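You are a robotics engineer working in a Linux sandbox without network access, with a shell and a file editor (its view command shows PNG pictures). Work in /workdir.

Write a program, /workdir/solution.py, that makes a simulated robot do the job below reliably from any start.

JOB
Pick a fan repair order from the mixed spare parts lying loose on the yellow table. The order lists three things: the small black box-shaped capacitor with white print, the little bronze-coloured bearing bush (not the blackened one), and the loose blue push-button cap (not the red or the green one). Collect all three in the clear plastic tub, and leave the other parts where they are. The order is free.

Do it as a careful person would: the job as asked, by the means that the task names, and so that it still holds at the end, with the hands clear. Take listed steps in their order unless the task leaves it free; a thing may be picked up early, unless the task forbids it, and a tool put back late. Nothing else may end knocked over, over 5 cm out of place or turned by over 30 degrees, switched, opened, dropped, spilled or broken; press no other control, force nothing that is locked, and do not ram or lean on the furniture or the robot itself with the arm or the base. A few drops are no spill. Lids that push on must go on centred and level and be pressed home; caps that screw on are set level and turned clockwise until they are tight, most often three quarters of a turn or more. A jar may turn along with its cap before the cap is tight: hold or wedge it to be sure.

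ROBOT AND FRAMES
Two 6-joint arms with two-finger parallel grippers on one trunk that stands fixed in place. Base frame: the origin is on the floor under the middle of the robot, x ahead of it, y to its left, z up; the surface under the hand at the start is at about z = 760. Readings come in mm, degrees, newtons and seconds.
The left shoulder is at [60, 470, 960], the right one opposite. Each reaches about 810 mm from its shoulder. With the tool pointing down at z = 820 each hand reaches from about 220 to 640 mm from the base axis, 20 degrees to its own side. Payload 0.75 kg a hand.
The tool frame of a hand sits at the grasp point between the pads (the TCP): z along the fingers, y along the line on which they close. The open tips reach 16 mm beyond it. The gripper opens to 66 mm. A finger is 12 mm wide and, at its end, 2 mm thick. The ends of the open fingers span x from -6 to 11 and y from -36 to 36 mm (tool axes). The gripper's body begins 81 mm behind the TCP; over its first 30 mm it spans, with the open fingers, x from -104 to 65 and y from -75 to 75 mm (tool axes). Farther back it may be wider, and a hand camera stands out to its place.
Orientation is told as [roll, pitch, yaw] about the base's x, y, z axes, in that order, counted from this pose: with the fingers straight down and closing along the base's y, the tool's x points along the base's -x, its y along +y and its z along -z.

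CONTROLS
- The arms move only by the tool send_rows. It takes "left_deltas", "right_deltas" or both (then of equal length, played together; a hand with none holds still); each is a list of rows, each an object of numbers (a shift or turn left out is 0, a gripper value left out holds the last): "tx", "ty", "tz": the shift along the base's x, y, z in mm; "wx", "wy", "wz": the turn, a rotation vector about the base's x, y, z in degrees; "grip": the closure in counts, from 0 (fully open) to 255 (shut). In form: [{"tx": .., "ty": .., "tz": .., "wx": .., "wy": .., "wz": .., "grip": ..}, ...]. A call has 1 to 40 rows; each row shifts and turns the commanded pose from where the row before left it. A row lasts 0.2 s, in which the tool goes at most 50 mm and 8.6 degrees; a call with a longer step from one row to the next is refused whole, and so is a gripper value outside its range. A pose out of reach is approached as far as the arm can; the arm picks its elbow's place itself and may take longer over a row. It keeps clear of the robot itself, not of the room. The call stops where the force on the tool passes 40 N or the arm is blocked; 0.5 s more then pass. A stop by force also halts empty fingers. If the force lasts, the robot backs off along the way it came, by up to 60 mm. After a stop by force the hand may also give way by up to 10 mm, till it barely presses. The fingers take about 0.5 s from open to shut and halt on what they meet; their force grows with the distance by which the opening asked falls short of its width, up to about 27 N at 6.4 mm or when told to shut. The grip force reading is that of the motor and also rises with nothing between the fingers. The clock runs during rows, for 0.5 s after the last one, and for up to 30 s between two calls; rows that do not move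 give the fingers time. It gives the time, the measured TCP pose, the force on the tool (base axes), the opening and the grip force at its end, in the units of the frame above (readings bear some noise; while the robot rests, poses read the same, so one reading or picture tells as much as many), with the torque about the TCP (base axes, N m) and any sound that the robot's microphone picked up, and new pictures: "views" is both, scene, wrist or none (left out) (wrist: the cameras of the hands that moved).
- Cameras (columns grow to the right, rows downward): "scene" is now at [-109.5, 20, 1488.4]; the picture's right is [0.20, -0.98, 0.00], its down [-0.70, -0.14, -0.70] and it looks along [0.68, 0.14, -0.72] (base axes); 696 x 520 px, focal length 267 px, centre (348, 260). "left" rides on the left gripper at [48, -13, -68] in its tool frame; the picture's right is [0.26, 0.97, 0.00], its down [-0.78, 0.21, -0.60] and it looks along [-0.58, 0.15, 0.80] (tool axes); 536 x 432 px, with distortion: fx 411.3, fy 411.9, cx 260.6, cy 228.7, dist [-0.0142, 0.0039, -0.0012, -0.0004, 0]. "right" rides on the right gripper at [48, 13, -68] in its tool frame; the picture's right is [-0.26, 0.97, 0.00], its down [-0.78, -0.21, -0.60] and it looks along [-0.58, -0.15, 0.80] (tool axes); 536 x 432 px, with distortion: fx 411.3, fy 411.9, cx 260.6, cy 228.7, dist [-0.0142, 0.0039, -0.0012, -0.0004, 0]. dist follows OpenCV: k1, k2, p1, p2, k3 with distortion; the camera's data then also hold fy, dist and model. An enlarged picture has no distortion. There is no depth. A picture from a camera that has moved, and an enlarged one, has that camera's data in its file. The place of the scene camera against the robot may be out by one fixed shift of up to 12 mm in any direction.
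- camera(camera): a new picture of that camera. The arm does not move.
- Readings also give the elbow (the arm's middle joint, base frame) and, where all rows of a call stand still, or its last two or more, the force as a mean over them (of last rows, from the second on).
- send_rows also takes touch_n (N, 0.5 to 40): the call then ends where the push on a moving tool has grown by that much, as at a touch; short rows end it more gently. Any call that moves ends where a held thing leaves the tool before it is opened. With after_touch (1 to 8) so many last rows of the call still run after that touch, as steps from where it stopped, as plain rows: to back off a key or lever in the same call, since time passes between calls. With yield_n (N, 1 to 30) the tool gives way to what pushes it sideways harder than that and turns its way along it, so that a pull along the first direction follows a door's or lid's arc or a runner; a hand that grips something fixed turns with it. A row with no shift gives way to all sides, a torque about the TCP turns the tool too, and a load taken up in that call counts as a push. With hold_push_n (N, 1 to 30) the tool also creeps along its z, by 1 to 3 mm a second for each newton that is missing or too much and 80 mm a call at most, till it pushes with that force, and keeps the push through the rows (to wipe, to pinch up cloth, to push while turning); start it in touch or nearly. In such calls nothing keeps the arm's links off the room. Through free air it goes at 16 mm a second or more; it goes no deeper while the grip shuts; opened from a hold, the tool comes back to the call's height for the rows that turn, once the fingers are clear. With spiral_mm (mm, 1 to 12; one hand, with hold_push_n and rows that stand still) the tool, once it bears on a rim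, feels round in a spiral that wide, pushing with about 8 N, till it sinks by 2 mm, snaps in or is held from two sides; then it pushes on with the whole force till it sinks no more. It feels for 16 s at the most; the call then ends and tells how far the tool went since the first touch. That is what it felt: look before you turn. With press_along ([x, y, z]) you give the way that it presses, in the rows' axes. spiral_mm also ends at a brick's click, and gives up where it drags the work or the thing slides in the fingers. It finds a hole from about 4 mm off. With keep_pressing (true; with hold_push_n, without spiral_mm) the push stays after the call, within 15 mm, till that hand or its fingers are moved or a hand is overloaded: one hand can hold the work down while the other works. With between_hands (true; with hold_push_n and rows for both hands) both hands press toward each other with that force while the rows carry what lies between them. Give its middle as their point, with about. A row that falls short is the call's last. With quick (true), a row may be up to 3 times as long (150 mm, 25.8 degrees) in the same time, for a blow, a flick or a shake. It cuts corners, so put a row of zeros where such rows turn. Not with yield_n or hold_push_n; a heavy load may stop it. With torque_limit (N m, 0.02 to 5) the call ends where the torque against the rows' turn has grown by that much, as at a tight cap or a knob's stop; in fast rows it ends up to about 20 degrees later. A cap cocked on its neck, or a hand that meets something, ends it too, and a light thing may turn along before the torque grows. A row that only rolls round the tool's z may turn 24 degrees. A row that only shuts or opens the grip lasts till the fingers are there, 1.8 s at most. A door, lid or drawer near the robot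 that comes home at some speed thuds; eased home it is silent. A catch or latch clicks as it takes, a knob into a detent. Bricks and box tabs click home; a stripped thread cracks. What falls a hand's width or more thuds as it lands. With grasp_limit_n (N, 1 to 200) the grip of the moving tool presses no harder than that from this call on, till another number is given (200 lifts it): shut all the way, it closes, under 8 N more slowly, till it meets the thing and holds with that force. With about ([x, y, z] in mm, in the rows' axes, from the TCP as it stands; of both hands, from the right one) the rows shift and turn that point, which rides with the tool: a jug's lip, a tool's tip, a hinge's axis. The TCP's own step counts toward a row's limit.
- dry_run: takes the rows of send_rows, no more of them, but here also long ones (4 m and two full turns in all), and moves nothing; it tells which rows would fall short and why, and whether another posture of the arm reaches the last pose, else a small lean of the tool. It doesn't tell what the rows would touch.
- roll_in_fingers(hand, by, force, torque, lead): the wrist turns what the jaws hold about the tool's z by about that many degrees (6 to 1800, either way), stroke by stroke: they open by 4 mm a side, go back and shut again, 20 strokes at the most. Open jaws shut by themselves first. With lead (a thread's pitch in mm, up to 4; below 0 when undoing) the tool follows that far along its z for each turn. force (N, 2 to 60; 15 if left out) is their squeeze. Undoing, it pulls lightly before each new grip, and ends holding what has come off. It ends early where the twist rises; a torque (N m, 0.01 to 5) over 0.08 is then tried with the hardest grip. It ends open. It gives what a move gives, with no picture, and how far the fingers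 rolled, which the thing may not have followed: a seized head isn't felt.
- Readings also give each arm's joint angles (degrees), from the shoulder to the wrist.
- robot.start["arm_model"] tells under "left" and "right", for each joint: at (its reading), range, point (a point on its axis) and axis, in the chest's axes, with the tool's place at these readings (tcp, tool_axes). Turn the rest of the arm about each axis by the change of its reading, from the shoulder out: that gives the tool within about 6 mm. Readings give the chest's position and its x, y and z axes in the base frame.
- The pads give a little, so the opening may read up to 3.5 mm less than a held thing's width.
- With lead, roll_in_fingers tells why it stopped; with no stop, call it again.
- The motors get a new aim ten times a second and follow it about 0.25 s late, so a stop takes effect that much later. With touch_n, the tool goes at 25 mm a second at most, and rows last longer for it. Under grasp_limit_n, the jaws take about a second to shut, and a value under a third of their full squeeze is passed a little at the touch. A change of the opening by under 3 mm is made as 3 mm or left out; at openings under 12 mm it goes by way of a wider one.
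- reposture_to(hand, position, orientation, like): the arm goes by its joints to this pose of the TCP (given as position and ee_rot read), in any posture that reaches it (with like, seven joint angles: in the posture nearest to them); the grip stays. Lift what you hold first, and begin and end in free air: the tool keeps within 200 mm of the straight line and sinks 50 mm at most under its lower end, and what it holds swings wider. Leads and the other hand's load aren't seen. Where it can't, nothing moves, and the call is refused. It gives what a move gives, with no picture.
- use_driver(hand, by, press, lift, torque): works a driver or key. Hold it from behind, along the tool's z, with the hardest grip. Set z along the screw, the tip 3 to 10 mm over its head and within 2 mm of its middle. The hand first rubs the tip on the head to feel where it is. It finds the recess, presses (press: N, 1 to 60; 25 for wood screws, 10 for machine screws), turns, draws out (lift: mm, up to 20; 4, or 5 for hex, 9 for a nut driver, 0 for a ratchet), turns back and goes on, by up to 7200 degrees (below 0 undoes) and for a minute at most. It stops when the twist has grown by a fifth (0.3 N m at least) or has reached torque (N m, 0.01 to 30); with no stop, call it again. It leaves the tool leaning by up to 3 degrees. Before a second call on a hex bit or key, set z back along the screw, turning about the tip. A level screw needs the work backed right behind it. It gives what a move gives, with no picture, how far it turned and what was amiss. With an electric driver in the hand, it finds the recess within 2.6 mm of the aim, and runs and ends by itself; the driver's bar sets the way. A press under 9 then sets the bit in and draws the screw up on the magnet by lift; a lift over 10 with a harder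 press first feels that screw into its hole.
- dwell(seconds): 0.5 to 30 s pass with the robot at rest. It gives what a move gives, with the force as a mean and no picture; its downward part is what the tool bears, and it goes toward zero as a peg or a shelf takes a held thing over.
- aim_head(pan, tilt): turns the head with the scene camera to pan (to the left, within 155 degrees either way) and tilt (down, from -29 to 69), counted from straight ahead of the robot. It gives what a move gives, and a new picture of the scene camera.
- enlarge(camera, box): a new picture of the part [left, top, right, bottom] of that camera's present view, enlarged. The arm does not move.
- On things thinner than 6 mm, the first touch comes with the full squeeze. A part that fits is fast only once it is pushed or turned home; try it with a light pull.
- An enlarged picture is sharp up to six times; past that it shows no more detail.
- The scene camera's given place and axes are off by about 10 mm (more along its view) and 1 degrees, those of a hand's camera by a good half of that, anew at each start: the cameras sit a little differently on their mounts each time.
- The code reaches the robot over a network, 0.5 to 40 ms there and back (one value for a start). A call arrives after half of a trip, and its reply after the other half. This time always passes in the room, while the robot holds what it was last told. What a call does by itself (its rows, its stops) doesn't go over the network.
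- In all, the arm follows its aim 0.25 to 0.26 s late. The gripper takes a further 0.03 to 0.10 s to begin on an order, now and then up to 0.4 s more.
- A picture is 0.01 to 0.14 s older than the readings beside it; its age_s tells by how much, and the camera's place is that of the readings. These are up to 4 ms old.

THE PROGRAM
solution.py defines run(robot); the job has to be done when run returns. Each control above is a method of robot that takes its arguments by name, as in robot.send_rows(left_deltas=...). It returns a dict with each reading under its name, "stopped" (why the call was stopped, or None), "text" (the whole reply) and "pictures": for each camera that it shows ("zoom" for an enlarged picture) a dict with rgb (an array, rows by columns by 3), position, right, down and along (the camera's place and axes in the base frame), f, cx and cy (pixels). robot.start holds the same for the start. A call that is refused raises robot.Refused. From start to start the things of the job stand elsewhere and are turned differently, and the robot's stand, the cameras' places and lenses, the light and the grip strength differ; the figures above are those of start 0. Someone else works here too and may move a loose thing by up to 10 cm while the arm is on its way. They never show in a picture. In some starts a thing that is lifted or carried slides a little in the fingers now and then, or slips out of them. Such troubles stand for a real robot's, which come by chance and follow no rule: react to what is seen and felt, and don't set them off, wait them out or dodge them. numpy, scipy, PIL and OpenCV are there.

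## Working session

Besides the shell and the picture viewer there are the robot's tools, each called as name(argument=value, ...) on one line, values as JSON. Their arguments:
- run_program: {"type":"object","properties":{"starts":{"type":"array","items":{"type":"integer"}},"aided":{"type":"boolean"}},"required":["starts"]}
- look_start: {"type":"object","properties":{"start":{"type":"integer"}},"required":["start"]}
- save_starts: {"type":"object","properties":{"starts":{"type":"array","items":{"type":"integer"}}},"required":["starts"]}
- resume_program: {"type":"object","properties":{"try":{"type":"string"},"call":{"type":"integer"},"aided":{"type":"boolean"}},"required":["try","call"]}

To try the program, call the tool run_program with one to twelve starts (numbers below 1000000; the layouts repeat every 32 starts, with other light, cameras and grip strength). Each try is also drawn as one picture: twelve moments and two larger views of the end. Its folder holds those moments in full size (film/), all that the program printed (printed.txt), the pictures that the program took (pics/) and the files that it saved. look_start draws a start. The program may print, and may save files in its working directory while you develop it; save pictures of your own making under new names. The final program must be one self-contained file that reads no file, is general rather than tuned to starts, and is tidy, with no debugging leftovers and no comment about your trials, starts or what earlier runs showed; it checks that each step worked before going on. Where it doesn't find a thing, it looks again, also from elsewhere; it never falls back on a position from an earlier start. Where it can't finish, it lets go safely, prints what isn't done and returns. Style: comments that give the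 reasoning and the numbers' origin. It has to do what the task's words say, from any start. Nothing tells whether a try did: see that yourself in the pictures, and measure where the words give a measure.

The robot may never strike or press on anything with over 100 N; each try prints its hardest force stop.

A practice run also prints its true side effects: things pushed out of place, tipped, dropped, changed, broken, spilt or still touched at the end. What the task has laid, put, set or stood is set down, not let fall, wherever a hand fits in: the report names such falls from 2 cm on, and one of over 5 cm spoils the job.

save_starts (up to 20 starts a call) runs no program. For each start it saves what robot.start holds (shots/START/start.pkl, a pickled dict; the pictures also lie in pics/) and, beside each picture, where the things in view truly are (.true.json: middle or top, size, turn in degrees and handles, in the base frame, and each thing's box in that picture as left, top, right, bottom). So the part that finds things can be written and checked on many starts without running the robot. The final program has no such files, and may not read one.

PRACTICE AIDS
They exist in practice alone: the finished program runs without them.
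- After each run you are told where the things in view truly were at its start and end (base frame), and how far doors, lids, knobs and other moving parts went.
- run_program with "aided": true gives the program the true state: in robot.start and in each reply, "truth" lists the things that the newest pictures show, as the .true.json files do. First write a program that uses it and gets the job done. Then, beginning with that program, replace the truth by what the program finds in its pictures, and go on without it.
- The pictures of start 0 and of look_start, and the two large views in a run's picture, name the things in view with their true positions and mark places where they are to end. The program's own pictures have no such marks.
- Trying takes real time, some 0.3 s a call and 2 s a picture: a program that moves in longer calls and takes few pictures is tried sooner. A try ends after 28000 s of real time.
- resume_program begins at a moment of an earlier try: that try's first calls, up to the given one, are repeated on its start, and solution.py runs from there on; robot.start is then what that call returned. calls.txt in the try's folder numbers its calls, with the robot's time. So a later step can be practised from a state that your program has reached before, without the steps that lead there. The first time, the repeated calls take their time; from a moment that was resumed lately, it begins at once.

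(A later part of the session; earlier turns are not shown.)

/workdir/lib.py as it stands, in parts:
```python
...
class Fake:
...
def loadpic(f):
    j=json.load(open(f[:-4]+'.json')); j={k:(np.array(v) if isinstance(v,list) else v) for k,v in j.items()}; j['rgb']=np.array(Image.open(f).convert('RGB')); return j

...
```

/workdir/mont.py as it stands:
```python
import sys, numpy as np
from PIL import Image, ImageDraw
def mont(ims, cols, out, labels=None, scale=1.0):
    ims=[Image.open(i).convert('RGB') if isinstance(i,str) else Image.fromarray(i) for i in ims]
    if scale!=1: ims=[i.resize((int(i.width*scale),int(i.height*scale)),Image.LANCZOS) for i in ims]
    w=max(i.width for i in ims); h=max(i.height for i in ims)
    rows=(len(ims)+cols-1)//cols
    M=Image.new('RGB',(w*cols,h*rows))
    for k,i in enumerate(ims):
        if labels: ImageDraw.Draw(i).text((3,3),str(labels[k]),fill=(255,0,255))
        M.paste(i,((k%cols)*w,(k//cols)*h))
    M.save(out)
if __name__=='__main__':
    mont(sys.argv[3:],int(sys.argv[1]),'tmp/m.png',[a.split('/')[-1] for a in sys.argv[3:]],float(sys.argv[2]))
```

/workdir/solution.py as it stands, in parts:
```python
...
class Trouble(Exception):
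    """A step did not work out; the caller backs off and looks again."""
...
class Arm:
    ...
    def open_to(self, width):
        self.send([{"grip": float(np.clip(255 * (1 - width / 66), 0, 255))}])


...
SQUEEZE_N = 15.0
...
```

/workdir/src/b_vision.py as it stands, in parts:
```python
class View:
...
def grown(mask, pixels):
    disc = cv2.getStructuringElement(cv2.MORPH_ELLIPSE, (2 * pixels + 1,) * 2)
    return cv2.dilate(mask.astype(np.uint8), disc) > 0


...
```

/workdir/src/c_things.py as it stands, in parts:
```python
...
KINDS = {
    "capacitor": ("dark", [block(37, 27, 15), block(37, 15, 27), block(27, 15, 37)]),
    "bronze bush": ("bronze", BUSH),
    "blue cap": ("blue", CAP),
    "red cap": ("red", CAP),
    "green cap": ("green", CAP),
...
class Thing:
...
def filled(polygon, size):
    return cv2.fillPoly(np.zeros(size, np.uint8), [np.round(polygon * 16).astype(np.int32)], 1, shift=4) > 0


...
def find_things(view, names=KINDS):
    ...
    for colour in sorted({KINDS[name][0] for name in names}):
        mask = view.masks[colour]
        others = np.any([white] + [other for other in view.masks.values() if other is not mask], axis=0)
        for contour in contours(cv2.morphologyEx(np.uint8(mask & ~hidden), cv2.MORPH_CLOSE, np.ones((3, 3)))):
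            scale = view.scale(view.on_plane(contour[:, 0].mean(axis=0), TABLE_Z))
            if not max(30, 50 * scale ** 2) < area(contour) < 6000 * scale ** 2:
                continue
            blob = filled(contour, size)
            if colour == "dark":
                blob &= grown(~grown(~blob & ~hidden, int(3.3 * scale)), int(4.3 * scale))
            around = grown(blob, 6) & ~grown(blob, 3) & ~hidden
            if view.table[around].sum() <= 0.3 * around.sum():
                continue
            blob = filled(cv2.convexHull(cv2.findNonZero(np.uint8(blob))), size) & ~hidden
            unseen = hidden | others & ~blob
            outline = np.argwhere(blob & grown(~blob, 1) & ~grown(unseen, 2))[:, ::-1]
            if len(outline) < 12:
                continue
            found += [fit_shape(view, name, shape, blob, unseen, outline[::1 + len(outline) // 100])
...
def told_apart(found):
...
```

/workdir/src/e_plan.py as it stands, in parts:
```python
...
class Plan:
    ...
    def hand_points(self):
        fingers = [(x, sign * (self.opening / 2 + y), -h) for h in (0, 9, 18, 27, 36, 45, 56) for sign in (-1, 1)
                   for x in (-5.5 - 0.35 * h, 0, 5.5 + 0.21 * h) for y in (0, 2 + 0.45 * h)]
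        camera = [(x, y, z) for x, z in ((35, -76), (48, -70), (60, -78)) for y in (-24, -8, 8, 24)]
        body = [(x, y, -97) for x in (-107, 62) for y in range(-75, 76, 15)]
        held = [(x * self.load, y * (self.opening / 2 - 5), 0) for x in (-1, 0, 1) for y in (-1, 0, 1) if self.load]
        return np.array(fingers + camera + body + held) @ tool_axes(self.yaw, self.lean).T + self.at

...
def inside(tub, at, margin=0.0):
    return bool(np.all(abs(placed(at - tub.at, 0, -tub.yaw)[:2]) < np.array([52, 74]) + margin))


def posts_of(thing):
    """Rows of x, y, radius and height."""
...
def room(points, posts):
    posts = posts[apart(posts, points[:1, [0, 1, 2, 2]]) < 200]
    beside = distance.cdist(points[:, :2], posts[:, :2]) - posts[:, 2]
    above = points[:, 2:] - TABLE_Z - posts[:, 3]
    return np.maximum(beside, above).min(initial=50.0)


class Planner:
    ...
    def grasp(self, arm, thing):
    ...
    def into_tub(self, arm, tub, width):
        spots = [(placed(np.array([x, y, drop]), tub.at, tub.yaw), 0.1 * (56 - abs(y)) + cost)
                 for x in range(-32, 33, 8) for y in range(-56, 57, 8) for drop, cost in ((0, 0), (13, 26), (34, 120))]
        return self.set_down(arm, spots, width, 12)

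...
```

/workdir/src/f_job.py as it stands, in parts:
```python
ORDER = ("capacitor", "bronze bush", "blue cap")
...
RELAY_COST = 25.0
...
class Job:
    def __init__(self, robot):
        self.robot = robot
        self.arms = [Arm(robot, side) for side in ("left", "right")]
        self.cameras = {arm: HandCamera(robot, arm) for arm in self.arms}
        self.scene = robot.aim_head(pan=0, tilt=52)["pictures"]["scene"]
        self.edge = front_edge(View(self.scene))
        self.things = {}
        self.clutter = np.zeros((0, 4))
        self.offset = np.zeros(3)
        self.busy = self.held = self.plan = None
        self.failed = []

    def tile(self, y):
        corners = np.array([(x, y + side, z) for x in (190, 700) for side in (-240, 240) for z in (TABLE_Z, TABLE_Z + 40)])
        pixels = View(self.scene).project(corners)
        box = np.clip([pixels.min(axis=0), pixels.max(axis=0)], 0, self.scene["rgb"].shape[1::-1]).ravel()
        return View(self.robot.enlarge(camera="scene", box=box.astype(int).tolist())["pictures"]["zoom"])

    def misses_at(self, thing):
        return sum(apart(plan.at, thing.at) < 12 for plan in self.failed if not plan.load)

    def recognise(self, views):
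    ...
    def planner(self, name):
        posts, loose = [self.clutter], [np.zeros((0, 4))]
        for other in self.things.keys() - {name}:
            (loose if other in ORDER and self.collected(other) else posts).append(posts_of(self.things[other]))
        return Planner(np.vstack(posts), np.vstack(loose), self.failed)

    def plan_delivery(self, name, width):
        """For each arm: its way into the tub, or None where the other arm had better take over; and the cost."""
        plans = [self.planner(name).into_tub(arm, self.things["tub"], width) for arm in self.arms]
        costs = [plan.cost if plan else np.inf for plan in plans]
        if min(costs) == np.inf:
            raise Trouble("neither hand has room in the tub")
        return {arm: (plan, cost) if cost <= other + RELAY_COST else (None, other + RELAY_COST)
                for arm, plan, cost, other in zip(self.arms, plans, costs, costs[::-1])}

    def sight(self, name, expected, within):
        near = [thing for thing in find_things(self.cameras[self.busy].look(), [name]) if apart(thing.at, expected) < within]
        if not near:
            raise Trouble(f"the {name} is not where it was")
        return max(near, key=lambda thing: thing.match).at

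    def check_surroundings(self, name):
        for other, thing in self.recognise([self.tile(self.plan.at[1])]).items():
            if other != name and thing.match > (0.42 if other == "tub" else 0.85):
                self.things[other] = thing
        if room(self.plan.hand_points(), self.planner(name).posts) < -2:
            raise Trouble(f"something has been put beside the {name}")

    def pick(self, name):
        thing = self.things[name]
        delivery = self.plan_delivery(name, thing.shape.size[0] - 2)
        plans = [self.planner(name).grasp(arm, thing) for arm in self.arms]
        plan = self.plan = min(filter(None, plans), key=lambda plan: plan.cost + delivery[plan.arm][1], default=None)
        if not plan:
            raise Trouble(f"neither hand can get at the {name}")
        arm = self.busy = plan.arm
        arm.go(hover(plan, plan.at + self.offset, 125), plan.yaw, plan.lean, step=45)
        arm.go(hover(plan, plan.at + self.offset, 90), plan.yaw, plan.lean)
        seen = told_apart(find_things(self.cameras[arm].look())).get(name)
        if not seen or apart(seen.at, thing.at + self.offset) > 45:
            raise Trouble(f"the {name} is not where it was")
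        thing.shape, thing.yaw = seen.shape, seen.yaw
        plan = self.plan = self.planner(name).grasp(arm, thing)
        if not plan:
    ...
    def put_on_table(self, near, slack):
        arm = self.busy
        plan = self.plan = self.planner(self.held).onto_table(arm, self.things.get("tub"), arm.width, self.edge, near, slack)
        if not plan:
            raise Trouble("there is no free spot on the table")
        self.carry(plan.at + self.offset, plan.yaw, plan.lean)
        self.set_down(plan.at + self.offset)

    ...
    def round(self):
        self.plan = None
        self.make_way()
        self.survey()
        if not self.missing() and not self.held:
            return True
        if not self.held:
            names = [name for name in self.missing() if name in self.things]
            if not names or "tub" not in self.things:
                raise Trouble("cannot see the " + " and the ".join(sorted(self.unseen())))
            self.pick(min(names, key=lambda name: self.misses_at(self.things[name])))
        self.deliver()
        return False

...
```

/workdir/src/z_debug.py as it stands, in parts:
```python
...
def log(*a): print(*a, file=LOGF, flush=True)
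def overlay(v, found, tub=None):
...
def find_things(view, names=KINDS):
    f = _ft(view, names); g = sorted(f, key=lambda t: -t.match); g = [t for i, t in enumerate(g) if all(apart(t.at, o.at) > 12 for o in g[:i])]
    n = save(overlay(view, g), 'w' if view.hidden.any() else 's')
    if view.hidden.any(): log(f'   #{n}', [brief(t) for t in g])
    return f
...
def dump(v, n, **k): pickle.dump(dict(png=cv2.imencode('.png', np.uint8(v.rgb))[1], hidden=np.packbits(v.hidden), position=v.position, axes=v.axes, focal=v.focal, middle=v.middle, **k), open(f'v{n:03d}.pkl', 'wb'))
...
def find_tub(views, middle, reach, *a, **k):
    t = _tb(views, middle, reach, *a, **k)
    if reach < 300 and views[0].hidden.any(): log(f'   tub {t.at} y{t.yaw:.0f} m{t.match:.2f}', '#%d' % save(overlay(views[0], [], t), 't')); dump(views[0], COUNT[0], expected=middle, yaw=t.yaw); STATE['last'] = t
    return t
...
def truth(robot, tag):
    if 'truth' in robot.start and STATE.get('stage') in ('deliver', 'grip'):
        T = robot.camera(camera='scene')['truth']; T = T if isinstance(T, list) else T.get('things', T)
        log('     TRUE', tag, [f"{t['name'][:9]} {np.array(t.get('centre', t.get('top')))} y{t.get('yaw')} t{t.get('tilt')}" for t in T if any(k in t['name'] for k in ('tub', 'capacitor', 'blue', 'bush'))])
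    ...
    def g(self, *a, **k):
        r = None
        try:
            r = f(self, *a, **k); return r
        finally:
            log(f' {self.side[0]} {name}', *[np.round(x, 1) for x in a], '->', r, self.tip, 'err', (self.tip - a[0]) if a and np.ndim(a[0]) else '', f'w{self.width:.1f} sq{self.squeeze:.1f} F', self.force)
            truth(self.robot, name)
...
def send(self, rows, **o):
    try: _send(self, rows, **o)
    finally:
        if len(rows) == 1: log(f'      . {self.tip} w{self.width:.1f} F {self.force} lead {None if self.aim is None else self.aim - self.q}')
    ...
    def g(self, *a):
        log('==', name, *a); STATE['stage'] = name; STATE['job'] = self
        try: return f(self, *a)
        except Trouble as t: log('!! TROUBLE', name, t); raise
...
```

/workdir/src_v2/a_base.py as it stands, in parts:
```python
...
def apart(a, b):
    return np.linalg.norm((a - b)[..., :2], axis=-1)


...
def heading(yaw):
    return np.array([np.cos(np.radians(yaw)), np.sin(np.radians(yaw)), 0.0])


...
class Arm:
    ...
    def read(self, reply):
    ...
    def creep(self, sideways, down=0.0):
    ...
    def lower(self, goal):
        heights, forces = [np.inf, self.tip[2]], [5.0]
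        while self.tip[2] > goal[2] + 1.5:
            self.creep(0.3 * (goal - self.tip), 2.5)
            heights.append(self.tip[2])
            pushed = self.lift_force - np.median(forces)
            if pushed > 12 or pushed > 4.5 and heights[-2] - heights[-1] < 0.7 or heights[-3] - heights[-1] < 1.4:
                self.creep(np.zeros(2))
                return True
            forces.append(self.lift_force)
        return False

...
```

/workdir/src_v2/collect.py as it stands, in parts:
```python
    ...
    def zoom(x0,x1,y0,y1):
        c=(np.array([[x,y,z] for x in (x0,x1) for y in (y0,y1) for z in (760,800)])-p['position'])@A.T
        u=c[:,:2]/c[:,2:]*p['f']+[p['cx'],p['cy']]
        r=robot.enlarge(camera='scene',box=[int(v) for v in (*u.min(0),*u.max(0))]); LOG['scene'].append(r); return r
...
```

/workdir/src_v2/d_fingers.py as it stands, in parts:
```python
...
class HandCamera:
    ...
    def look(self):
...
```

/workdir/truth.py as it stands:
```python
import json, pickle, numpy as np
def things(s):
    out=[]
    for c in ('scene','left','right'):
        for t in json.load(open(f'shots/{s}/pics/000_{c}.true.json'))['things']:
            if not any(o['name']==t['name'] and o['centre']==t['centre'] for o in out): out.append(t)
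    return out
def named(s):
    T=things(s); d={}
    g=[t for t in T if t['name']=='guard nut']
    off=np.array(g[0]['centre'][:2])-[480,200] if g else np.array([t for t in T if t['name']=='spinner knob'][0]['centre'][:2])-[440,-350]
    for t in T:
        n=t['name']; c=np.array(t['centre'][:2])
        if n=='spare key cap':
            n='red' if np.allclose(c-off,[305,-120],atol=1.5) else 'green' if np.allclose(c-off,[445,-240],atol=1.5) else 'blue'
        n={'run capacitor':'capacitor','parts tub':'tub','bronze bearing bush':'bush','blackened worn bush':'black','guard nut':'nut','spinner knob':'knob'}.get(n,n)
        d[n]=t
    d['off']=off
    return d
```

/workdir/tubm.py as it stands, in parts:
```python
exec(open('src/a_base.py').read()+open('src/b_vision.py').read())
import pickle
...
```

View /workdir/tmp/m.png

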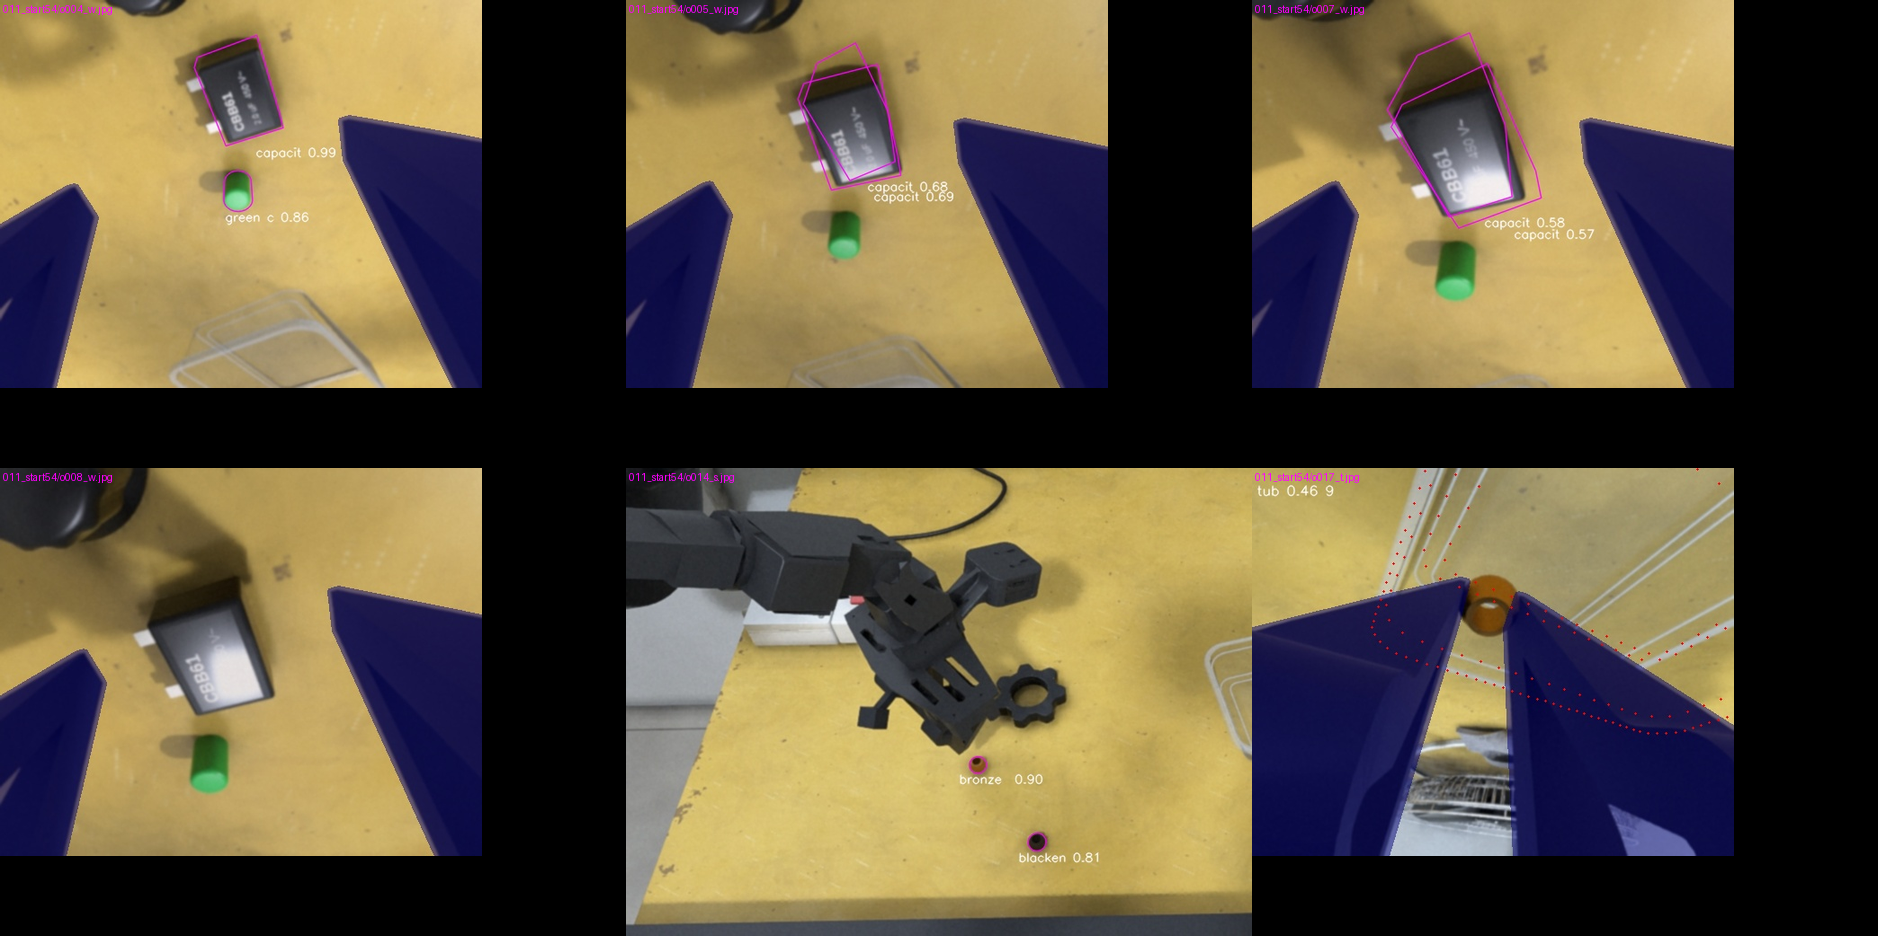

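```bash
cd /workdir && sed -n 1,330p runs/011_start55/log.txt | grep -E '^(==|!!|  plan|   rec|  STAT|   #)' | cut -c1-330 | head -70; ls runs/011_start54/pics | head -20; cat lib.py
```

```text
== make_way
== survey
   rec #3 ['capacit [ 404.1 -108.8] y98 m1.02', 'blue ca [347.1 139.7] y0 m0.94', 'red cap [353.4 -17.1] y0 m0.91', 'knob [ 487.3 -242.3] y0 m0.90', 'guard n [520.8 300.8] y0 m0.90', 'bronze  [393.7 120.9] y0 m0.88', 'green c [ 492.9 -134.1] y0 m0.84', 'tub [513.  53.] y98 m0.67']
== pick capacitor
  plan left c10 at [496.   58.7 761. ] yaw -68 lean 15 open 44 room 9.6 loose 50.0
  plan right c71 at [506.2  44.  761. ] yaw 74 lean 40 open 44 room 1.2 loose 50.0
  plan left c51 at [ 404.5 -111.6  761. ] yaw -82 lean 30 open 61 room 13.0 loose 50.0
  plan right c1 at [ 404.1 -108.8  761. ] yaw 8 lean 0 open 55 room 40.5 loose 50.0
   #4 ['capacit [ 403.7 -113.5] y98 m1.02', 'green c [ 489.8 -142.7] y0 m0.90']
  plan right c1 at [ 404.1 -108.8  761. ] yaw 8 lean 0 open 55 room 40.5 loose 50.0
   #5 ['capacit [ 404.8 -113. ] y98 m1.00']
   rec #6 ['blue ca [347.  139.6] y0 m0.94', 'knob [ 487.2 -242.1] y0 m0.91', 'red cap [353.4 -17.1] y0 m0.90', 'bronze  [393.7 120.8] y0 m0.88', 'tub [513.  53.] y98 m0.68']
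   #7 ['capacit [ 406.  -113.4] y97 m0.95']
   #8 ['capacit [ 407.  -113.8] y97 m1.00']
  STAT touch capacitor z 761.7 lean -0 off [ 0.4 -1.3] m1.00
  STAT width capacitor 36.4
== deliver
  plan left c10 at [496.   58.7 761. ] yaw -68 lean 15 open 45 room 9.6 loose 50.0
  plan right c71 at [506.2  44.  761. ] yaw 74 lean 40 open 45 room 1.2 loose 50.0
== put_on_table [ 60.1 469.9 960. ] 520
  plan right c13 at [363. -90. 761.] yaw 76 lean 0 open 45 room 38.0 loose 50.0
== make_way
== survey
   rec #11 ['capacit [365.6 -87. ] y-10 m1.03', 'blue ca [347.1 139.7] y0 m0.94', 'knob [ 487.3 -242.1] y0 m0.91', 'red cap [353.4 -17.1] y0 m0.91', 'guard n [520.8 300.8] y0 m0.90', 'bronze  [393.7 120.9] y0 m0.88', 'green c [ 492.9 -134.1] y0 m0.84', 'blacken [367.6 280.2] y0 m0.71', 'tub [513.  53.] y98 m0.67']
== pick capacitor
  plan left c10 at [496.   58.7 761. ] yaw -68 lean 15 open 44 room 9.6 loose 50.0
  plan right c71 at [506.2  44.  761. ] yaw 74 lean 40 open 44 room 1.2 loose 50.0
  plan left c17 at [365.1 -89.9 761. ] yaw -100 lean 30 open 55 room 13.0 loose 50.0
  plan right c1 at [365.6 -87.  761. ] yaw 80 lean 0 open 55 room 38.0 loose 50.0
   #12 ['capacit [368.4 -92.2] y169 m1.07', 'green c [ 497.  -139.8] y0 m0.94']
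  plan left c18 at [365.  -89.9 761. ] yaw -101 lean 30 open 55 room 13.0 loose 50.0
   #13 ['capacit [ 357.8 -114. ] y170 m1.07']
   rec #14 ['capacit [ 332.6 -153.2] y168 m1.02', 'blue ca [347.1 139.6] y0 m0.94', 'knob [ 487.3 -242.1] y0 m0.90', 'red cap [353.4 -17. ] y0 m0.90', 'bronze  [393.7 120.9] y0 m0.89', 'green c [ 493.4 -134.1] y0 m0.82', 'tub [511.  55.] y98 m0.43']
   #15 ['capacit [ 327.9 -176.9] y171 m0.96']
!! TROUBLE pick the capacitor is not where it was
== make_way
== survey
   rec #18 ['capacit [ 325.  -167.5] y-10 m1.02', 'blue ca [347.2 139.6] y0 m0.94', 'red cap [353.4 -17.1] y0 m0.91', 'knob [ 487.6 -242.4] y0 m0.91', 'guard n [520.8 300.8] y0 m0.90', 'bronze  [393.7 120.9] y0 m0.88', 'green c [ 492.9 -134.1] y0 m0.84', 'tub [513.  53.] y98 m0.67']
== pick capacitor
  plan left c10 at [496.   58.7 761. ] yaw -68 lean 15 open 44 room 9.6 loose 50.0
  plan right c71 at [506.2  44.  761. ] yaw 74 lean 40 open 44 room 1.2 loose 50.0
  plan None
  plan right c1 at [ 325.  -167.5  761. ] yaw 80 lean 0 open 55 room 50.0 loose 50.0
   #19 ['capacit [ 323.1 -172. ] y166 m1.00']
  plan right c1 at [ 325.  -167.5  761. ] yaw 76 lean 0 open 55 room 50.0 loose 50.0
   #20 ['capacit [ 324.4 -172.9] y167 m0.99']
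   rec #21 ['red cap [353.5 -17. ] y0 m0.89', 'tub [513.  53.] y98 m0.67']
   #22 ['capacit [ 325.3 -173.1] y166 m0.97']
   #23 ['capacit [ 325.7 -173.5] y167 m1.03']
  STAT touch capacitor z 761.3 lean -1 off [-1.1  0.7] m1.03
  STAT width capacitor 36.4
== deliver
  plan left c10 at [496.   58.7 761. ] yaw -68 lean 15 open 45 room 9.6 loose 50.0
  plan right c71 at [506.2  44.  761. ] yaw 74 lean 40 open 45 room 1.2 loose 50.0
== put_on_table [ 60.1 469.9 960. ] 520
  plan right c13 at [363. -90. 761.] yaw 76 lean 0 open 45 room 38.0 loose 50.0
== make_way
== survey
   rec #26 ['capacit [363.  -88.9] y169 m0.96', 'blue ca [347.1 139.6] y0 m0.94', 'knob [ 487.3 -242.1] y0 m0.91', 'red cap [353.4 -17.1] y0 m0.91', 'guard n [520.8 300.8] y0 m0.90', 'bronze  [393.7 120.9] y0 m0.88', 'green c [ 492.8 -134.1] y0 m0.83', 'blacken [367.5 279.8] y0 m0.71', 'tub [513.  53.] y98 m0.67']
== pick bronze bush
  plan left c8 at [489.2  49.7 761. ] yaw -44 lean 15 open 22 room 9.6 loose 50.0
  plan right c60 at [489.2  49.7 774. ] yaw 75 lean 35 open 22 room 6.7 loose 50.0
  plan left c0 at [393.7 120.9 761. ] yaw -46 lean 0 open 33 room 17.5 loose 50.0
  plan right c24 at [395.4 123.9 761. ] yaw 61 lean 35 open 33 room 8.7 loose 50.0
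   #27 ['bronze  [396.9 121.6] y0 m0.96', 'green c [ 492.7 -136.5] y0 m0.88']
  plan left c0 at [393.7 120.9 761. ] yaw -46 lean 0 open 33 room 17.5 loose 50.0
   #28 ['bronze  [398.5 121.9] y0 m0.95']
   rec #29 ['capacit [362.9 -89.4] y169 m0.99', 'blue ca [347.1 139.7] y0 m0.94', 'guard n [521.1 301.7] y0 m0.94', 'red cap [353.2 -17.1] y0 m0.92', 'bronze  [393.7 121. ] y0 m0.86', 'green c [ 492.9 -134.1] y0 m0.83', 'tub [512.  52.] y99 m0.68']
   #30 ['bronze  [399.9 122.1] y0 m0.96']
   #31 ['bronze  [400.5 121.5] y0 m0.95']
000_left.json
000_left.png
000_right.json
000_right.png
000_scene.json
000_scene.png
001_scene.json
001_scene.png
006_zoom.json
006_zoom.png
007_zoom.json
007_zoom.png
008_zoom.json
008_zoom.png
012_right.json
012_right.png
015_right.json
015_right.png
016_zoom.json
016_zoom.png
import glob
DEBUG=False; DEBUG_IM=[]
for _f in sorted(glob.glob('/workdir/src/[a-h]_*.py')): exec(compile(open(_f).read(),_f,'exec'))
np.set_printoptions(precision=1,suppress=True,linewidth=200)
import pickle,json,time,sys
from mont import mont
from truth import named
def overlay(v,found,tub=None):
    im=np.clip(v.rgb,0,255).astype(np.uint8).copy()
    im[v.hidden]=im[v.hidden]//2+np.array([0,0,80],np.uint8)
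    for t in [t for i,t in enumerate(found) if all(np.hypot(*(t.at-o.at)[:2])>12 for o in found[:i])]:
        h=silhouette(v,t.shape.points,t.at,t.yaw); cv2.polylines(im,[np.round(h*16).astype(np.int32)],True,(255,0,255),1,cv2.LINE_AA,4)
        cv2.putText(im,f'{t.name[:7]} {t.match:.2f} ',tuple((h.max(0)+[-30,12]).astype(int).tolist()),0,.42,(255,255,255),1,cv2.LINE_AA)
    if tub is not None:
        for p in v.project(placed(np.vstack(TUB_LINES),tub.at,tub.yaw))[::3]: cv2.circle(im,tuple(p.round().astype(int).tolist()),1,(255,0,0),-1)
        cv2.putText(im,f'tub {tub.match:.2f} {tub.at[2]-760:.0f}',(5,30),0,.5,(255,255,255),1,cv2.LINE_AA)
    return im
class Fake:
    def __init__(s,start): s.start=start
    def camera(s,camera): return s.next
from PIL import Image
def loadpic(f):
    j=json.load(open(f[:-4]+'.json')); j={k:(np.array(v) if isinstance(v,list) else v) for k,v in j.items()}; j['rgb']=np.array(Image.open(f).convert('RGB')); return j

def loadview(f):
    d=pickle.load(open(f,'rb')); v=View.__new__(View); v.rgb=np.float32(cv2.imdecode(d['png'],1)); v.hidden=np.unpackbits(d['hidden']).reshape(v.rgb.shape[:2])>0
    for k in ('position','axes','focal','middle'): setattr(v,k,d[k])
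    v.sort_colours(); return v,d
```

```bash
cd /workdir && nproc && cat > t14.py <<'EOF'
exec(open('lib.py').read())
from multiprocessing import Pool
def wview(f):
    v=View(loadpic(f))
    n,l,s,_=cv2.connectedComponentsWithStats(np.uint8(v.brightness<0.36))
    for i in set(l[-1])|set(l[-100:,0])|set(l[-100:,-1]):
        if i and s[i,4]>8000: v.hidden|=grown(filled(cv2.convexHull(cv2.findNonZero(np.uint8(l==i))),l.shape),3) if s[i,2]<300 else grown(l==i,4)
    return v
def one(f):
    v=wview(f); T=[t for t in find_things(v,['capacitor']) if t.shape is KINDS['capacitor'][1][0]]
    t=max(T,key=lambda t:t.match,default=None)
    return f,t and (t.at,t.yaw,t.match)
if __name__=='__main__':
    F=[]
    for d in sorted(glob.glob('runs/009_*')+glob.glob('runs/01[01]_*')):
        W=[f for f in sorted(glob.glob(d+'/pics/*_left.png')+glob.glob(d+'/pics/*_right.png')) if not f.split('/')[-1].startswith('000')]
        F+=W[:4]
    R=Pool(4).map(one,F); pickle.dump(R,open(sys.argv[1],'wb'))
    for f,r in R:
        if not r or r[2]<0.9: print(f,r and round(r[2],2))
    print(len(R))
EOF
time python3 t14.py tmp/g0.pkl
```

```text
2
runs/009_start2/pics/038_right.png None
runs/009_start9/pics/031_right.png 0.89
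runs/010_start1/pics/036_right.png None
runs/010_start11/pics/034_right.png None
runs/010_start13/pics/019_right.png 0.89
runs/010_start13/pics/037_right.png 0.9
runs/010_start17/pics/038_right.png None
runs/010_start28/pics/029_right.png None
runs/011_start40/pics/036_right.png None
runs/011_start42/pics/032_right.png None
runs/011_start44/pics/038_right.png None
runs/011_start46/pics/036_right.png None
runs/011_start47/pics/043_right.png None
runs/011_start50/pics/031_left.png None
runs/011_start51/pics/034_right.png None
runs/011_start52/pics/036_right.png None
runs/011_start54/pics/015_right.png 0.73
runs/011_start54/pics/019_right.png 0.66
runs/011_start54/pics/024_right.png None
runs/011_start55/pics/037_right.png None
runs/011_start56/pics/038_right.png None
runs/011_start57/pics/036_right.png 0.86
96
real	0m8.255s
user	0m15.220s
sys	0m0.441s
```

```bash
cd /workdir && cat > t15.py <<'EOF'
exec(open('t14.py').read().split("if __name__")[0])
ims=[];N=[]
for f in sys.argv[1:]:
    v=wview('runs/'+f+'.png'); T=sorted(find_things(v,['capacitor']),key=lambda t:-t.match)
    ims.append(overlay(v,T[:1])); N.append(f)
    m=np.zeros(v.rgb.shape,np.uint8); m[v.table]=(90,90,0); m[v.masks['dark']]=(0,0,200); m[(v.pale>0.18)&(v.brightness>0.45)]=255; m[v.hidden]=50
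    ims.append(m); N.append('')
mont(ims,4,'tmp/m.png',N,.8)
EOF
python3 t15.py 011_start54/pics/015_right 011_start54/pics/019_right 011_start54/pics/024_right 011_start57/pics/036_right 009_start9/pics/031_right 010_start13/pics/019_right
```

```text
(no output)
```

View /workdir/tmp/m.png

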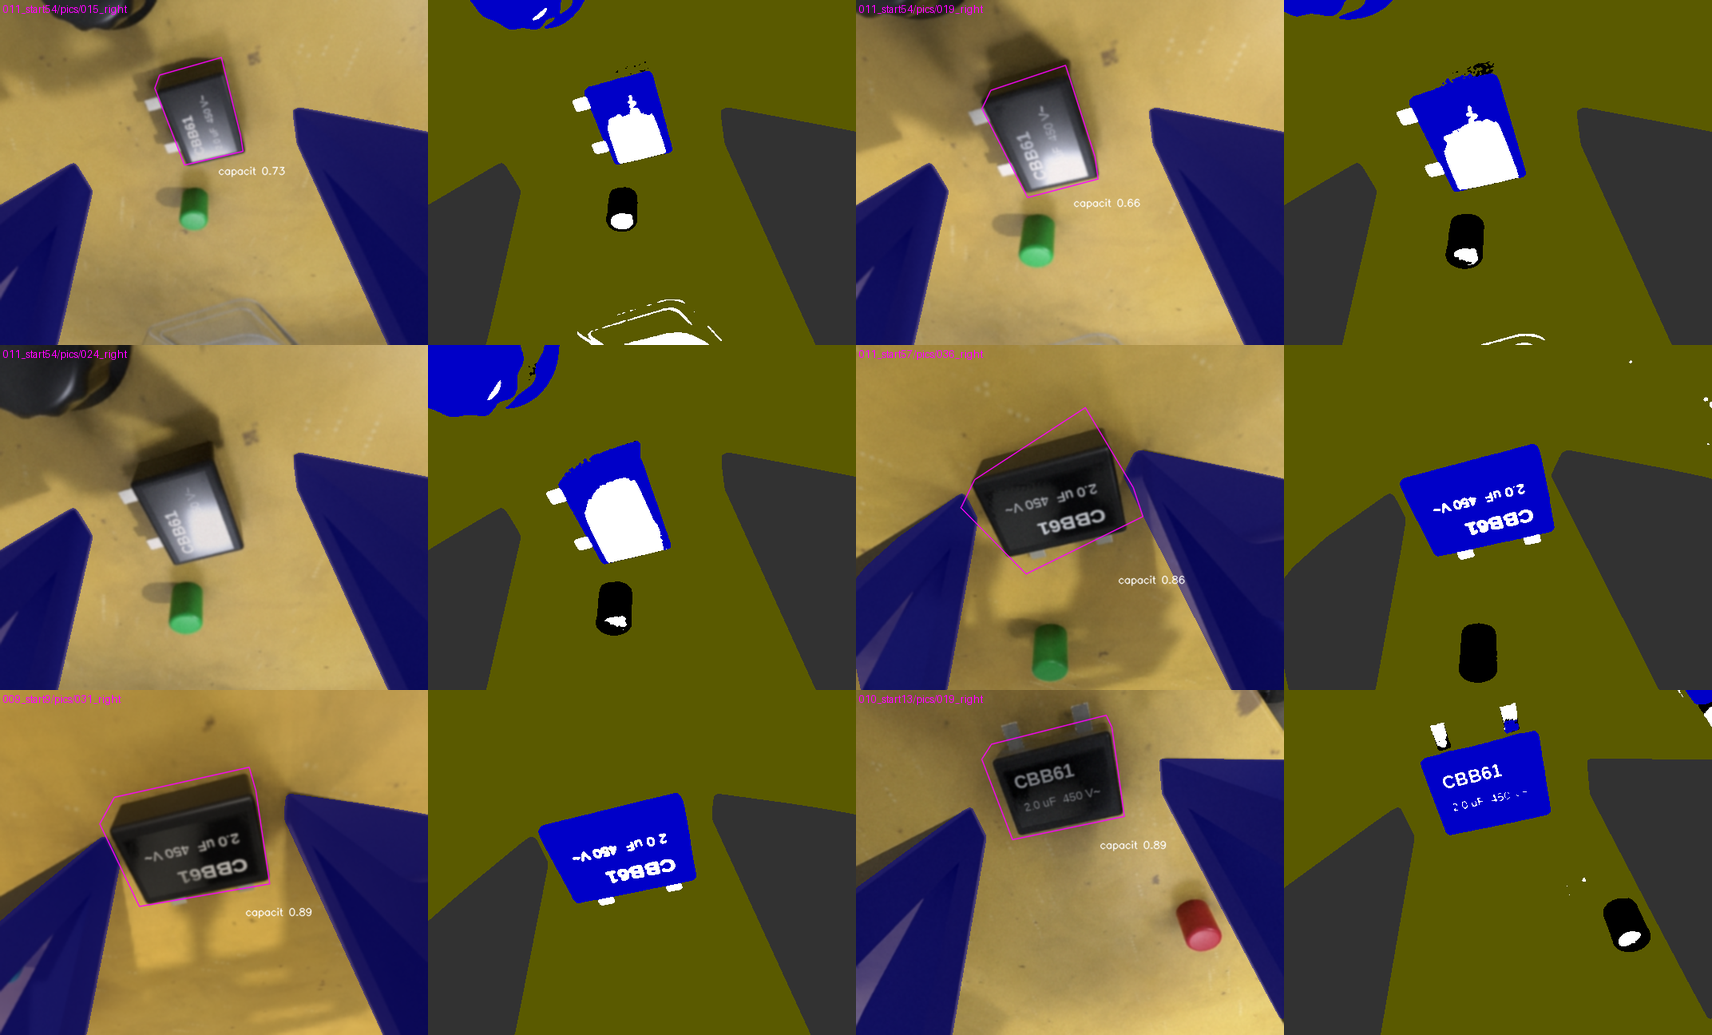

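```bash
cd /workdir && cat > t16.py <<'EOF'
exec(open('lib.py').read())
from multiprocessing import Pool
def one(f):
    v=View(loadpic(f)); return f,{k:(t.at,t.yaw,t.match) for k,t in told_apart(find_things(v)).items()}
if __name__=='__main__':
    F=[f for d in sorted(glob.glob('runs/009_*')+glob.glob('runs/01[01]_*')) for Z in [sorted(glob.glob(d+'/pics/*zoom.png'))] for f in Z[:4]+Z[-3:]]
    R=dict(Pool(2).map(one,F)); pickle.dump(R,open(sys.argv[1],'wb'))
    if len(sys.argv)>2:
        O=pickle.load(open(sys.argv[2],'rb'))
        for f in R:
            for k in {*R[f],*O[f]}:
                a,b=O[f].get(k),R[f].get(k)
                if not a or not b or np.linalg.norm(a[0]-b[0])>2 or abs(a[2]-b[2])>.04: print(f,k,a and (a[0][:2],round(a[2],2)),b and (b[0][:2],round(b[2],2)))
EOF
time python3 t16.py tmp/s0.pkl
cp -r src src_v2b
python3 - <<'EOF'
import re
p='src/c_things.py'; s=open(p).read()
s=s.replace("""            if colour == "dark":
                blob &=""","""            if colour == "dark":
                blob |= filled(cv2.convexHull(contour), size) & ~view.table
                blob &=""")
open(p,'w').write(s)
EOF
python3 t14.py tmp/g1.pkl | grep -v None; python3 t16.py tmp/s1.pkl tmp/s0.pkl
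```

```text
runs/009_start9/pics/031_right.png 0.9
runs/010_start13/pics/019_right.png 0.89
runs/010_start13/pics/037_right.png 0.9
runs/011_start57/pics/036_right.png 0.86
96
runs/009_start1/pics/229_zoom.png capacitor (array([ 225.9, -322.9]), np.float64(0.85)) (array([ 222.8, -259.7]), np.float64(0.85))
runs/009_start9/pics/008_zoom.png blackened bush (array([419.2, 154.8]), np.float64(0.71)) None
runs/009_start9/pics/207_zoom.png blackened bush (array([419.5, 154.2]), np.float64(0.7)) None
runs/010_start13/pics/008_zoom.png blackened bush (array([332.8, 240.4]), np.float64(0.7)) None
runs/011_start51/pics/016_zoom.png capacitor (array([ 219.3, -341.1]), np.float64(0.73)) (array([ 223. , -341.3]), np.float64(0.73))
runs/011_start52/pics/007_zoom.png capacitor (array([ 627.8, -437.4]), np.float64(0.72)) None
real	0m36.193s
user	1m9.471s
sys	0m0.218s
```

```bash
cd /workdir && ls runs/011_start55 | grep -v -E '^(o|v)[0-9]' ; cat t5.py; cat truth.py; python3 - <<'EOF'
import pickle,glob
s=pickle.load(open(sorted(glob.glob('/workdir/shots/*/start.pkl'))[0],'rb'))
print(s['arm_model']['left']['range'], s['arm_model']['left']['at'])
EOF
ls shots | wc -l
```

```text
calls.txt
film
film.png
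log.txt
pics
printed.txt
solution.py
exec(open('lib.py').read())
NM={'capacitor':'capacitor','bush':'bronze bush','blue':'blue cap','red':'red cap','green':'green cap','black':'blackened bush','knob':'knob','nut':'guard nut','tub':'tub'}
for s in range(32):
    N=named(s); R=Fake(pickle.load(open(f'shots/{s}/start.pkl','rb'))); J=Job.__new__(Job); J.arms=arms=[Arm(R,k) for k in ('left','right')]; J.clutter=np.zeros((0,4)); J.failed=[]
    J.things=T={n:Thing(n,np.r_[N[k]['centre'][:2],761],N[k]['yaw'],KINDS[n][1][0] if n!='tub' else None,1) for k,n in NM.items() if k in N}
    out=f"{s:2} d={min(apart(T['tub'].at,a.shoulder) for a in arms):.0f}"; t0=time.time()
    for n in [n for n in ORDER if n in T]:
        pl=J.planner(n); w=T[n].shape.size[0]-2
        P=[pl.into_tub(a,T['tub'],w) for a in arms]; G=[pl.grasp(a,T[n]) for a in arms]
        c=[p.cost if p else np.inf for p in P]; tot=[(g.cost if g else np.inf)+min(c[i],RELAY_COST+c[1-i]) for i,g in enumerate(G)]; i=int(np.argmin(tot)); j=i if c[i]<=RELAY_COST+c[1-i] else 1-i
        g,p=G[i],P[j]
        if not p or not g: out+=' | FAIL'; continue
        out+=f" | {g.arm.side[0]} l{g.lean:2} r{room(g.hand_points(),pl.posts):2.0f} {'>' if i==j else 'R'} l{p.lean:2} r{room(p.hand_points(),pl.posts):2.0f} s{room(p.hand_points(),pl.loose):2.0f} z{p.at[2]-761:2.0f} c{p.cost:2.0f}"
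        T[n].at=p.at*[1,1,0]+[0,0,761]; T[n].yaw=p.yaw+90
    print(out,round(time.time()-t0,1))
import json, pickle, numpy as np
def things(s):
    out=[]
    for c in ('scene','left','right'):
        for t in json.load(open(f'shots/{s}/pics/000_{c}.true.json'))['things']:
            if not any(o['name']==t['name'] and o['centre']==t['centre'] for o in out): out.append(t)
    return out
def named(s):
    T=things(s); d={}
    g=[t for t in T if t['name']=='guard nut']
    off=np.array(g[0]['centre'][:2])-[480,200] if g else np.array([t for t in T if t['name']=='spinner knob'][0]['centre'][:2])-[440,-350]
    for t in T:
        n=t['name']; c=np.array(t['centre'][:2])
        if n=='spare key cap':
            n='red' if np.allclose(c-off,[305,-120],atol=1.5) else 'green' if np.allclose(c-off,[445,-240],atol=1.5) else 'blue'
        n={'run capacitor':'capacitor','parts tub':'tub','bronze bearing bush':'bush','blackened worn bush':'black','guard nut':'nut','spinner knob':'knob'}.get(n,n)
        d[n]=t
    d['off']=off
    return d
[[-175.0, 175.0], [-104.0, 70.0], [0.0, 0.0], [2.0, 178.0], [-175.0, 175.0], [-105.0, 126.0], [-175.0, 175.0]] [52.93, 21.85, 0.0, 68.14, 0.01, 90.85, 52.78]
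32
```

```bash
cd /workdir && python3 - <<'EOF'
def sub(p,a,b):
    s=open(p).read(); assert s.count(a)==1,(p,a,s.count(a)); open(p,'w').write(s.replace(a,b))
sub('src/a_base.py','''        heights, forces = [np.inf, self.tip[2]], [5.0]
        while self.tip[2] > goal[2] + 1.5:
            self.creep(0.3 * (goal - self.tip), 2.5)
            heights.append(self.tip[2])
            pushed = self.lift_force - np.median(forces)
            if pushed > 12 or pushed > 4.5 and heights[-2] - heights[-1] < 0.7 or heights[-3] - heights[-1] < 1.4:
''','''        forces, stalls = [5.0], 0
        while self.tip[2] > goal[2] + 1.5:
            height = self.tip[2]
            self.creep(0.3 * (goal - self.tip), 2.5)
            stalls = stalls + 1 if height - self.tip[2] < 0.7 else 0
            if self.lift_force - np.median(forces) > (12, 4.5, 3, 2, -np.inf)[stalls]:
''')
sub('src/e_plan.py','''held = [(x * self.load, y * (self.opening / 2 - 5), 0) for x in (-1, 0, 1) for y in (-1, 0, 1) if self.load]''',
'''held = [(x * self.load, y * (self.opening / 2 - 5), 0) for x, y in product(np.linspace(-1, 1, 5), repeat=2) if self.load]''')
sub('src/f_job.py','''key=lambda name: self.misses_at(self.things[name])))''','''key=lambda name: self.misses_at(self.things[name]) // 2))''')
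sub('src/f_job.py','''        near = [thing for thing in find_things(self.cameras[self.busy].look(), [name]) if apart(thing.at, expected) < within]
''','''        near = [thing for thing in find_things(self.cameras[self.busy].look(), [name])
                if thing.shape is self.things[name].shape and apart(thing.at, expected) < within]
''')
sub('src/f_job.py','''        for other, thing in self.recognise([self.tile(self.plan.at[1])]).items():
            if other != name and thing.match > (0.42 if other == "tub" else 0.85):
''','''        views, tub = [self.tile(self.plan.at[1])], self.things["tub"]
        unmoved = find_tub(views, tub.at, 3, [tub.yaw], cell=1, least=0.5).match
        for other, thing in self.recognise(views).items():
            if other != name and thing.match > (max(0.42, unmoved + 0.15) if other == "tub" else 0.85):
''')
sub('src/f_job.py','''        return {arm: (plan, cost) if cost <= other + RELAY_COST else (None, other + RELAY_COST)
''','''        relay = RELAY_COST * (1 + self.relayed.count(name))
        return {arm: (plan, cost) if cost <= other + relay else (None, other + relay)
''')
sub('src/f_job.py','''        self.failed = []
''','''        self.failed, self.relayed = [], []
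''')
sub('src/f_job.py','''        if not plan:
            return self.put_on_table(self.arms''','''        if not plan:
            self.relayed.append(self.held)
            return self.put_on_table(self.arms''')
EOF
cat > t17.py <<'EOF'
exec(open('lib.py').read())
from multiprocessing import Pool
NM={'capacitor':'capacitor','bush':'bronze bush','blue':'blue cap','red':'red cap','green':'green cap','black':'blackened bush','knob':'knob','nut':'guard nut','tub':'tub'}
def gap(a,b):
    A,B=posts_of(a),posts_of(b); return (distance.cdist(A[:,:2],B[:,:2])-A[:,2:3]-B[:,2]).min()
def one(s):
    rng=np.random.default_rng(s); out=[]
    N=named(s); R=Fake(pickle.load(open(f'shots/{s}/start.pkl','rb'))); J=Job.__new__(Job); J.arms=arms=[Arm(R,k) for k in ('left','right')]; J.clutter=np.zeros((0,4)); J.failed=[]
    for k in range(int(sys.argv[1])):
        J.things=T={n:Thing(n,np.r_[N[k]['centre'][:2],761],N[k]['yaw'],KINDS[n][1][0] if n!='tub' else None,1) for k,n in NM.items() if k in N}
        who=rng.choice([n for n in [*ORDER,'tub'] if n in T]); T[who].at=T[who].at+rng.uniform(60,100)*heading(rng.uniform(0,360))
        if min(gap(T[who],T[o]) for o in T if o!=who)<2 or any(inside(T['tub'],T[o].at,8) for o in T if o!='tub') or T[who].at[0]<N['off'][0]+230+50*(who=='tub'): continue
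        for n in [n for n in ORDER if n in T and who in (n,'tub')]:
            pl=J.planner(n); G=[pl.grasp(a,T[n]) for a in arms]; g=min(filter(None,G),key=lambda p:p.cost,default=None)
            o=min((gap(T[n],T[o]),o) for o in T if o!=n)
            p=min(filter(None,[pl.into_tub(a,T['tub'],T[n].shape.size[0]-2) for a in arms]),key=lambda p:p.cost,default=None) if who=='tub' and n=='capacitor' else 0
            out.append((s,str(who),n,T[n].at[:2].round(),round(o[0]),o[1],g and (round(g.cost),g.lean,round(room(g.hand_points(),pl.posts),1)),p and (round(p.cost),p.lean,round(p.at[2]-761),round(room(p.hand_points(),pl.posts),1)),round(min(apart(T[who].at,a.shoulder) for a in arms))))
    return out
if __name__=='__main__':
    R=sum(Pool(2).map(one,range(32)),[]); print(len(R))
    for r in R:
        if not r[6] or r[6][2]<4 or r[7] is None or r[7] and r[7][0]>70: print(*r)
EOF
time python3 t17.py 20
```

```text
714
0 tub blue cap [276. -24.] 4 tub (51, 20, np.float64(1.9)) 0 552
1 tub capacitor [413. -80.] 53 red cap (1, 0, np.float64(27.0)) (117, 45, 13, np.float64(0.1)) 742
1 tub capacitor [413. -80.] 53 red cap (1, 0, np.float64(27.0)) (85, 40, 0, np.float64(0.5)) 725
1 tub capacitor [413. -80.] 53 red cap (1, 0, np.float64(27.0)) (77, 40, 0, np.float64(0.1)) 704
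2 tub capacitor [ 437. -218.] 78 green cap (1, 0, np.float64(50.0)) (79, 40, 0, np.float64(0.2)) 727
2 bronze bush bronze bush [572.  95.] 6 tub (91, 25, np.float64(0.2)) 0 635
4 blue cap blue cap [307.  91.] 6 blackened bush (33, 0, np.float64(3.3)) 0 453
5 tub blue cap [341.  11.] 3 tub (61, 25, np.float64(1.5)) 0 494
9 tub capacitor [ 523. -162.] 52 green cap (3, 7, np.float64(26.0)) (86, 50, 0, np.float64(2.1)) 749
9 tub capacitor [ 523. -162.] 52 green cap (3, 7, np.float64(26.0)) (125, 45, 13, np.float64(0.0)) 753
9 bronze bush bronze bush [510. -38.] 3 tub (44, 20, np.float64(2.7)) 0 624
13 tub capacitor [ 348. -159.] 55 red cap (0, 0, np.float64(47.5)) (71, 35, 0, np.float64(1.2)) 716
31 bronze bush bronze bush [390.  25.] 3 tub (46, 20, np.float64(2.6)) 0 555
real	0m45.824s
user	1m24.587s
sys	0m0.103s
```

```bash
cd /workdir && sed -i "s/^    if 'truth' in robot.start and STATE.get('stage') in ('deliver', 'grip'):/    if False:/" src/z_debug.py && cat > fault_slip.py <<'EOF'
_carry = Job.carry; DROPPED = set()
def carry(self, at, yaw, lean):
    arm = self.busy
    if self.held not in DROPPED:
        DROPPED.add(self.held); k = 0.35
        _carry(self, arm.tip + k * (at - arm.tip), arm.yaw + k * (yaw - arm.yaw), arm.lean + k * (lean - arm.lean))
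        log('FAULT drop', self.held, arm.tip)
        arm.open_to(arm.width + 5); arm.send([{"grip": 255}], grasp_limit_n=SQUEEZE_N); arm.aim = None
        raise Trouble('injected slip')
    _carry(self, at, yaw, lean)
Job.carry = carry
EOF
cat build.sh; sh build.sh && cp solution.py tmp/solution_nofault.py && cat fault_slip.py >> solution.py && python3 -m py_compile solution.py && echo ok
```

```text
cd /workdir; cat src/[a-h]_*.py > solution.py; [ "$1" = clean ] || cat src/z_debug.py >> solution.py; python3 -c "import ast;ast.parse(open('solution.py').read())"
ok
```

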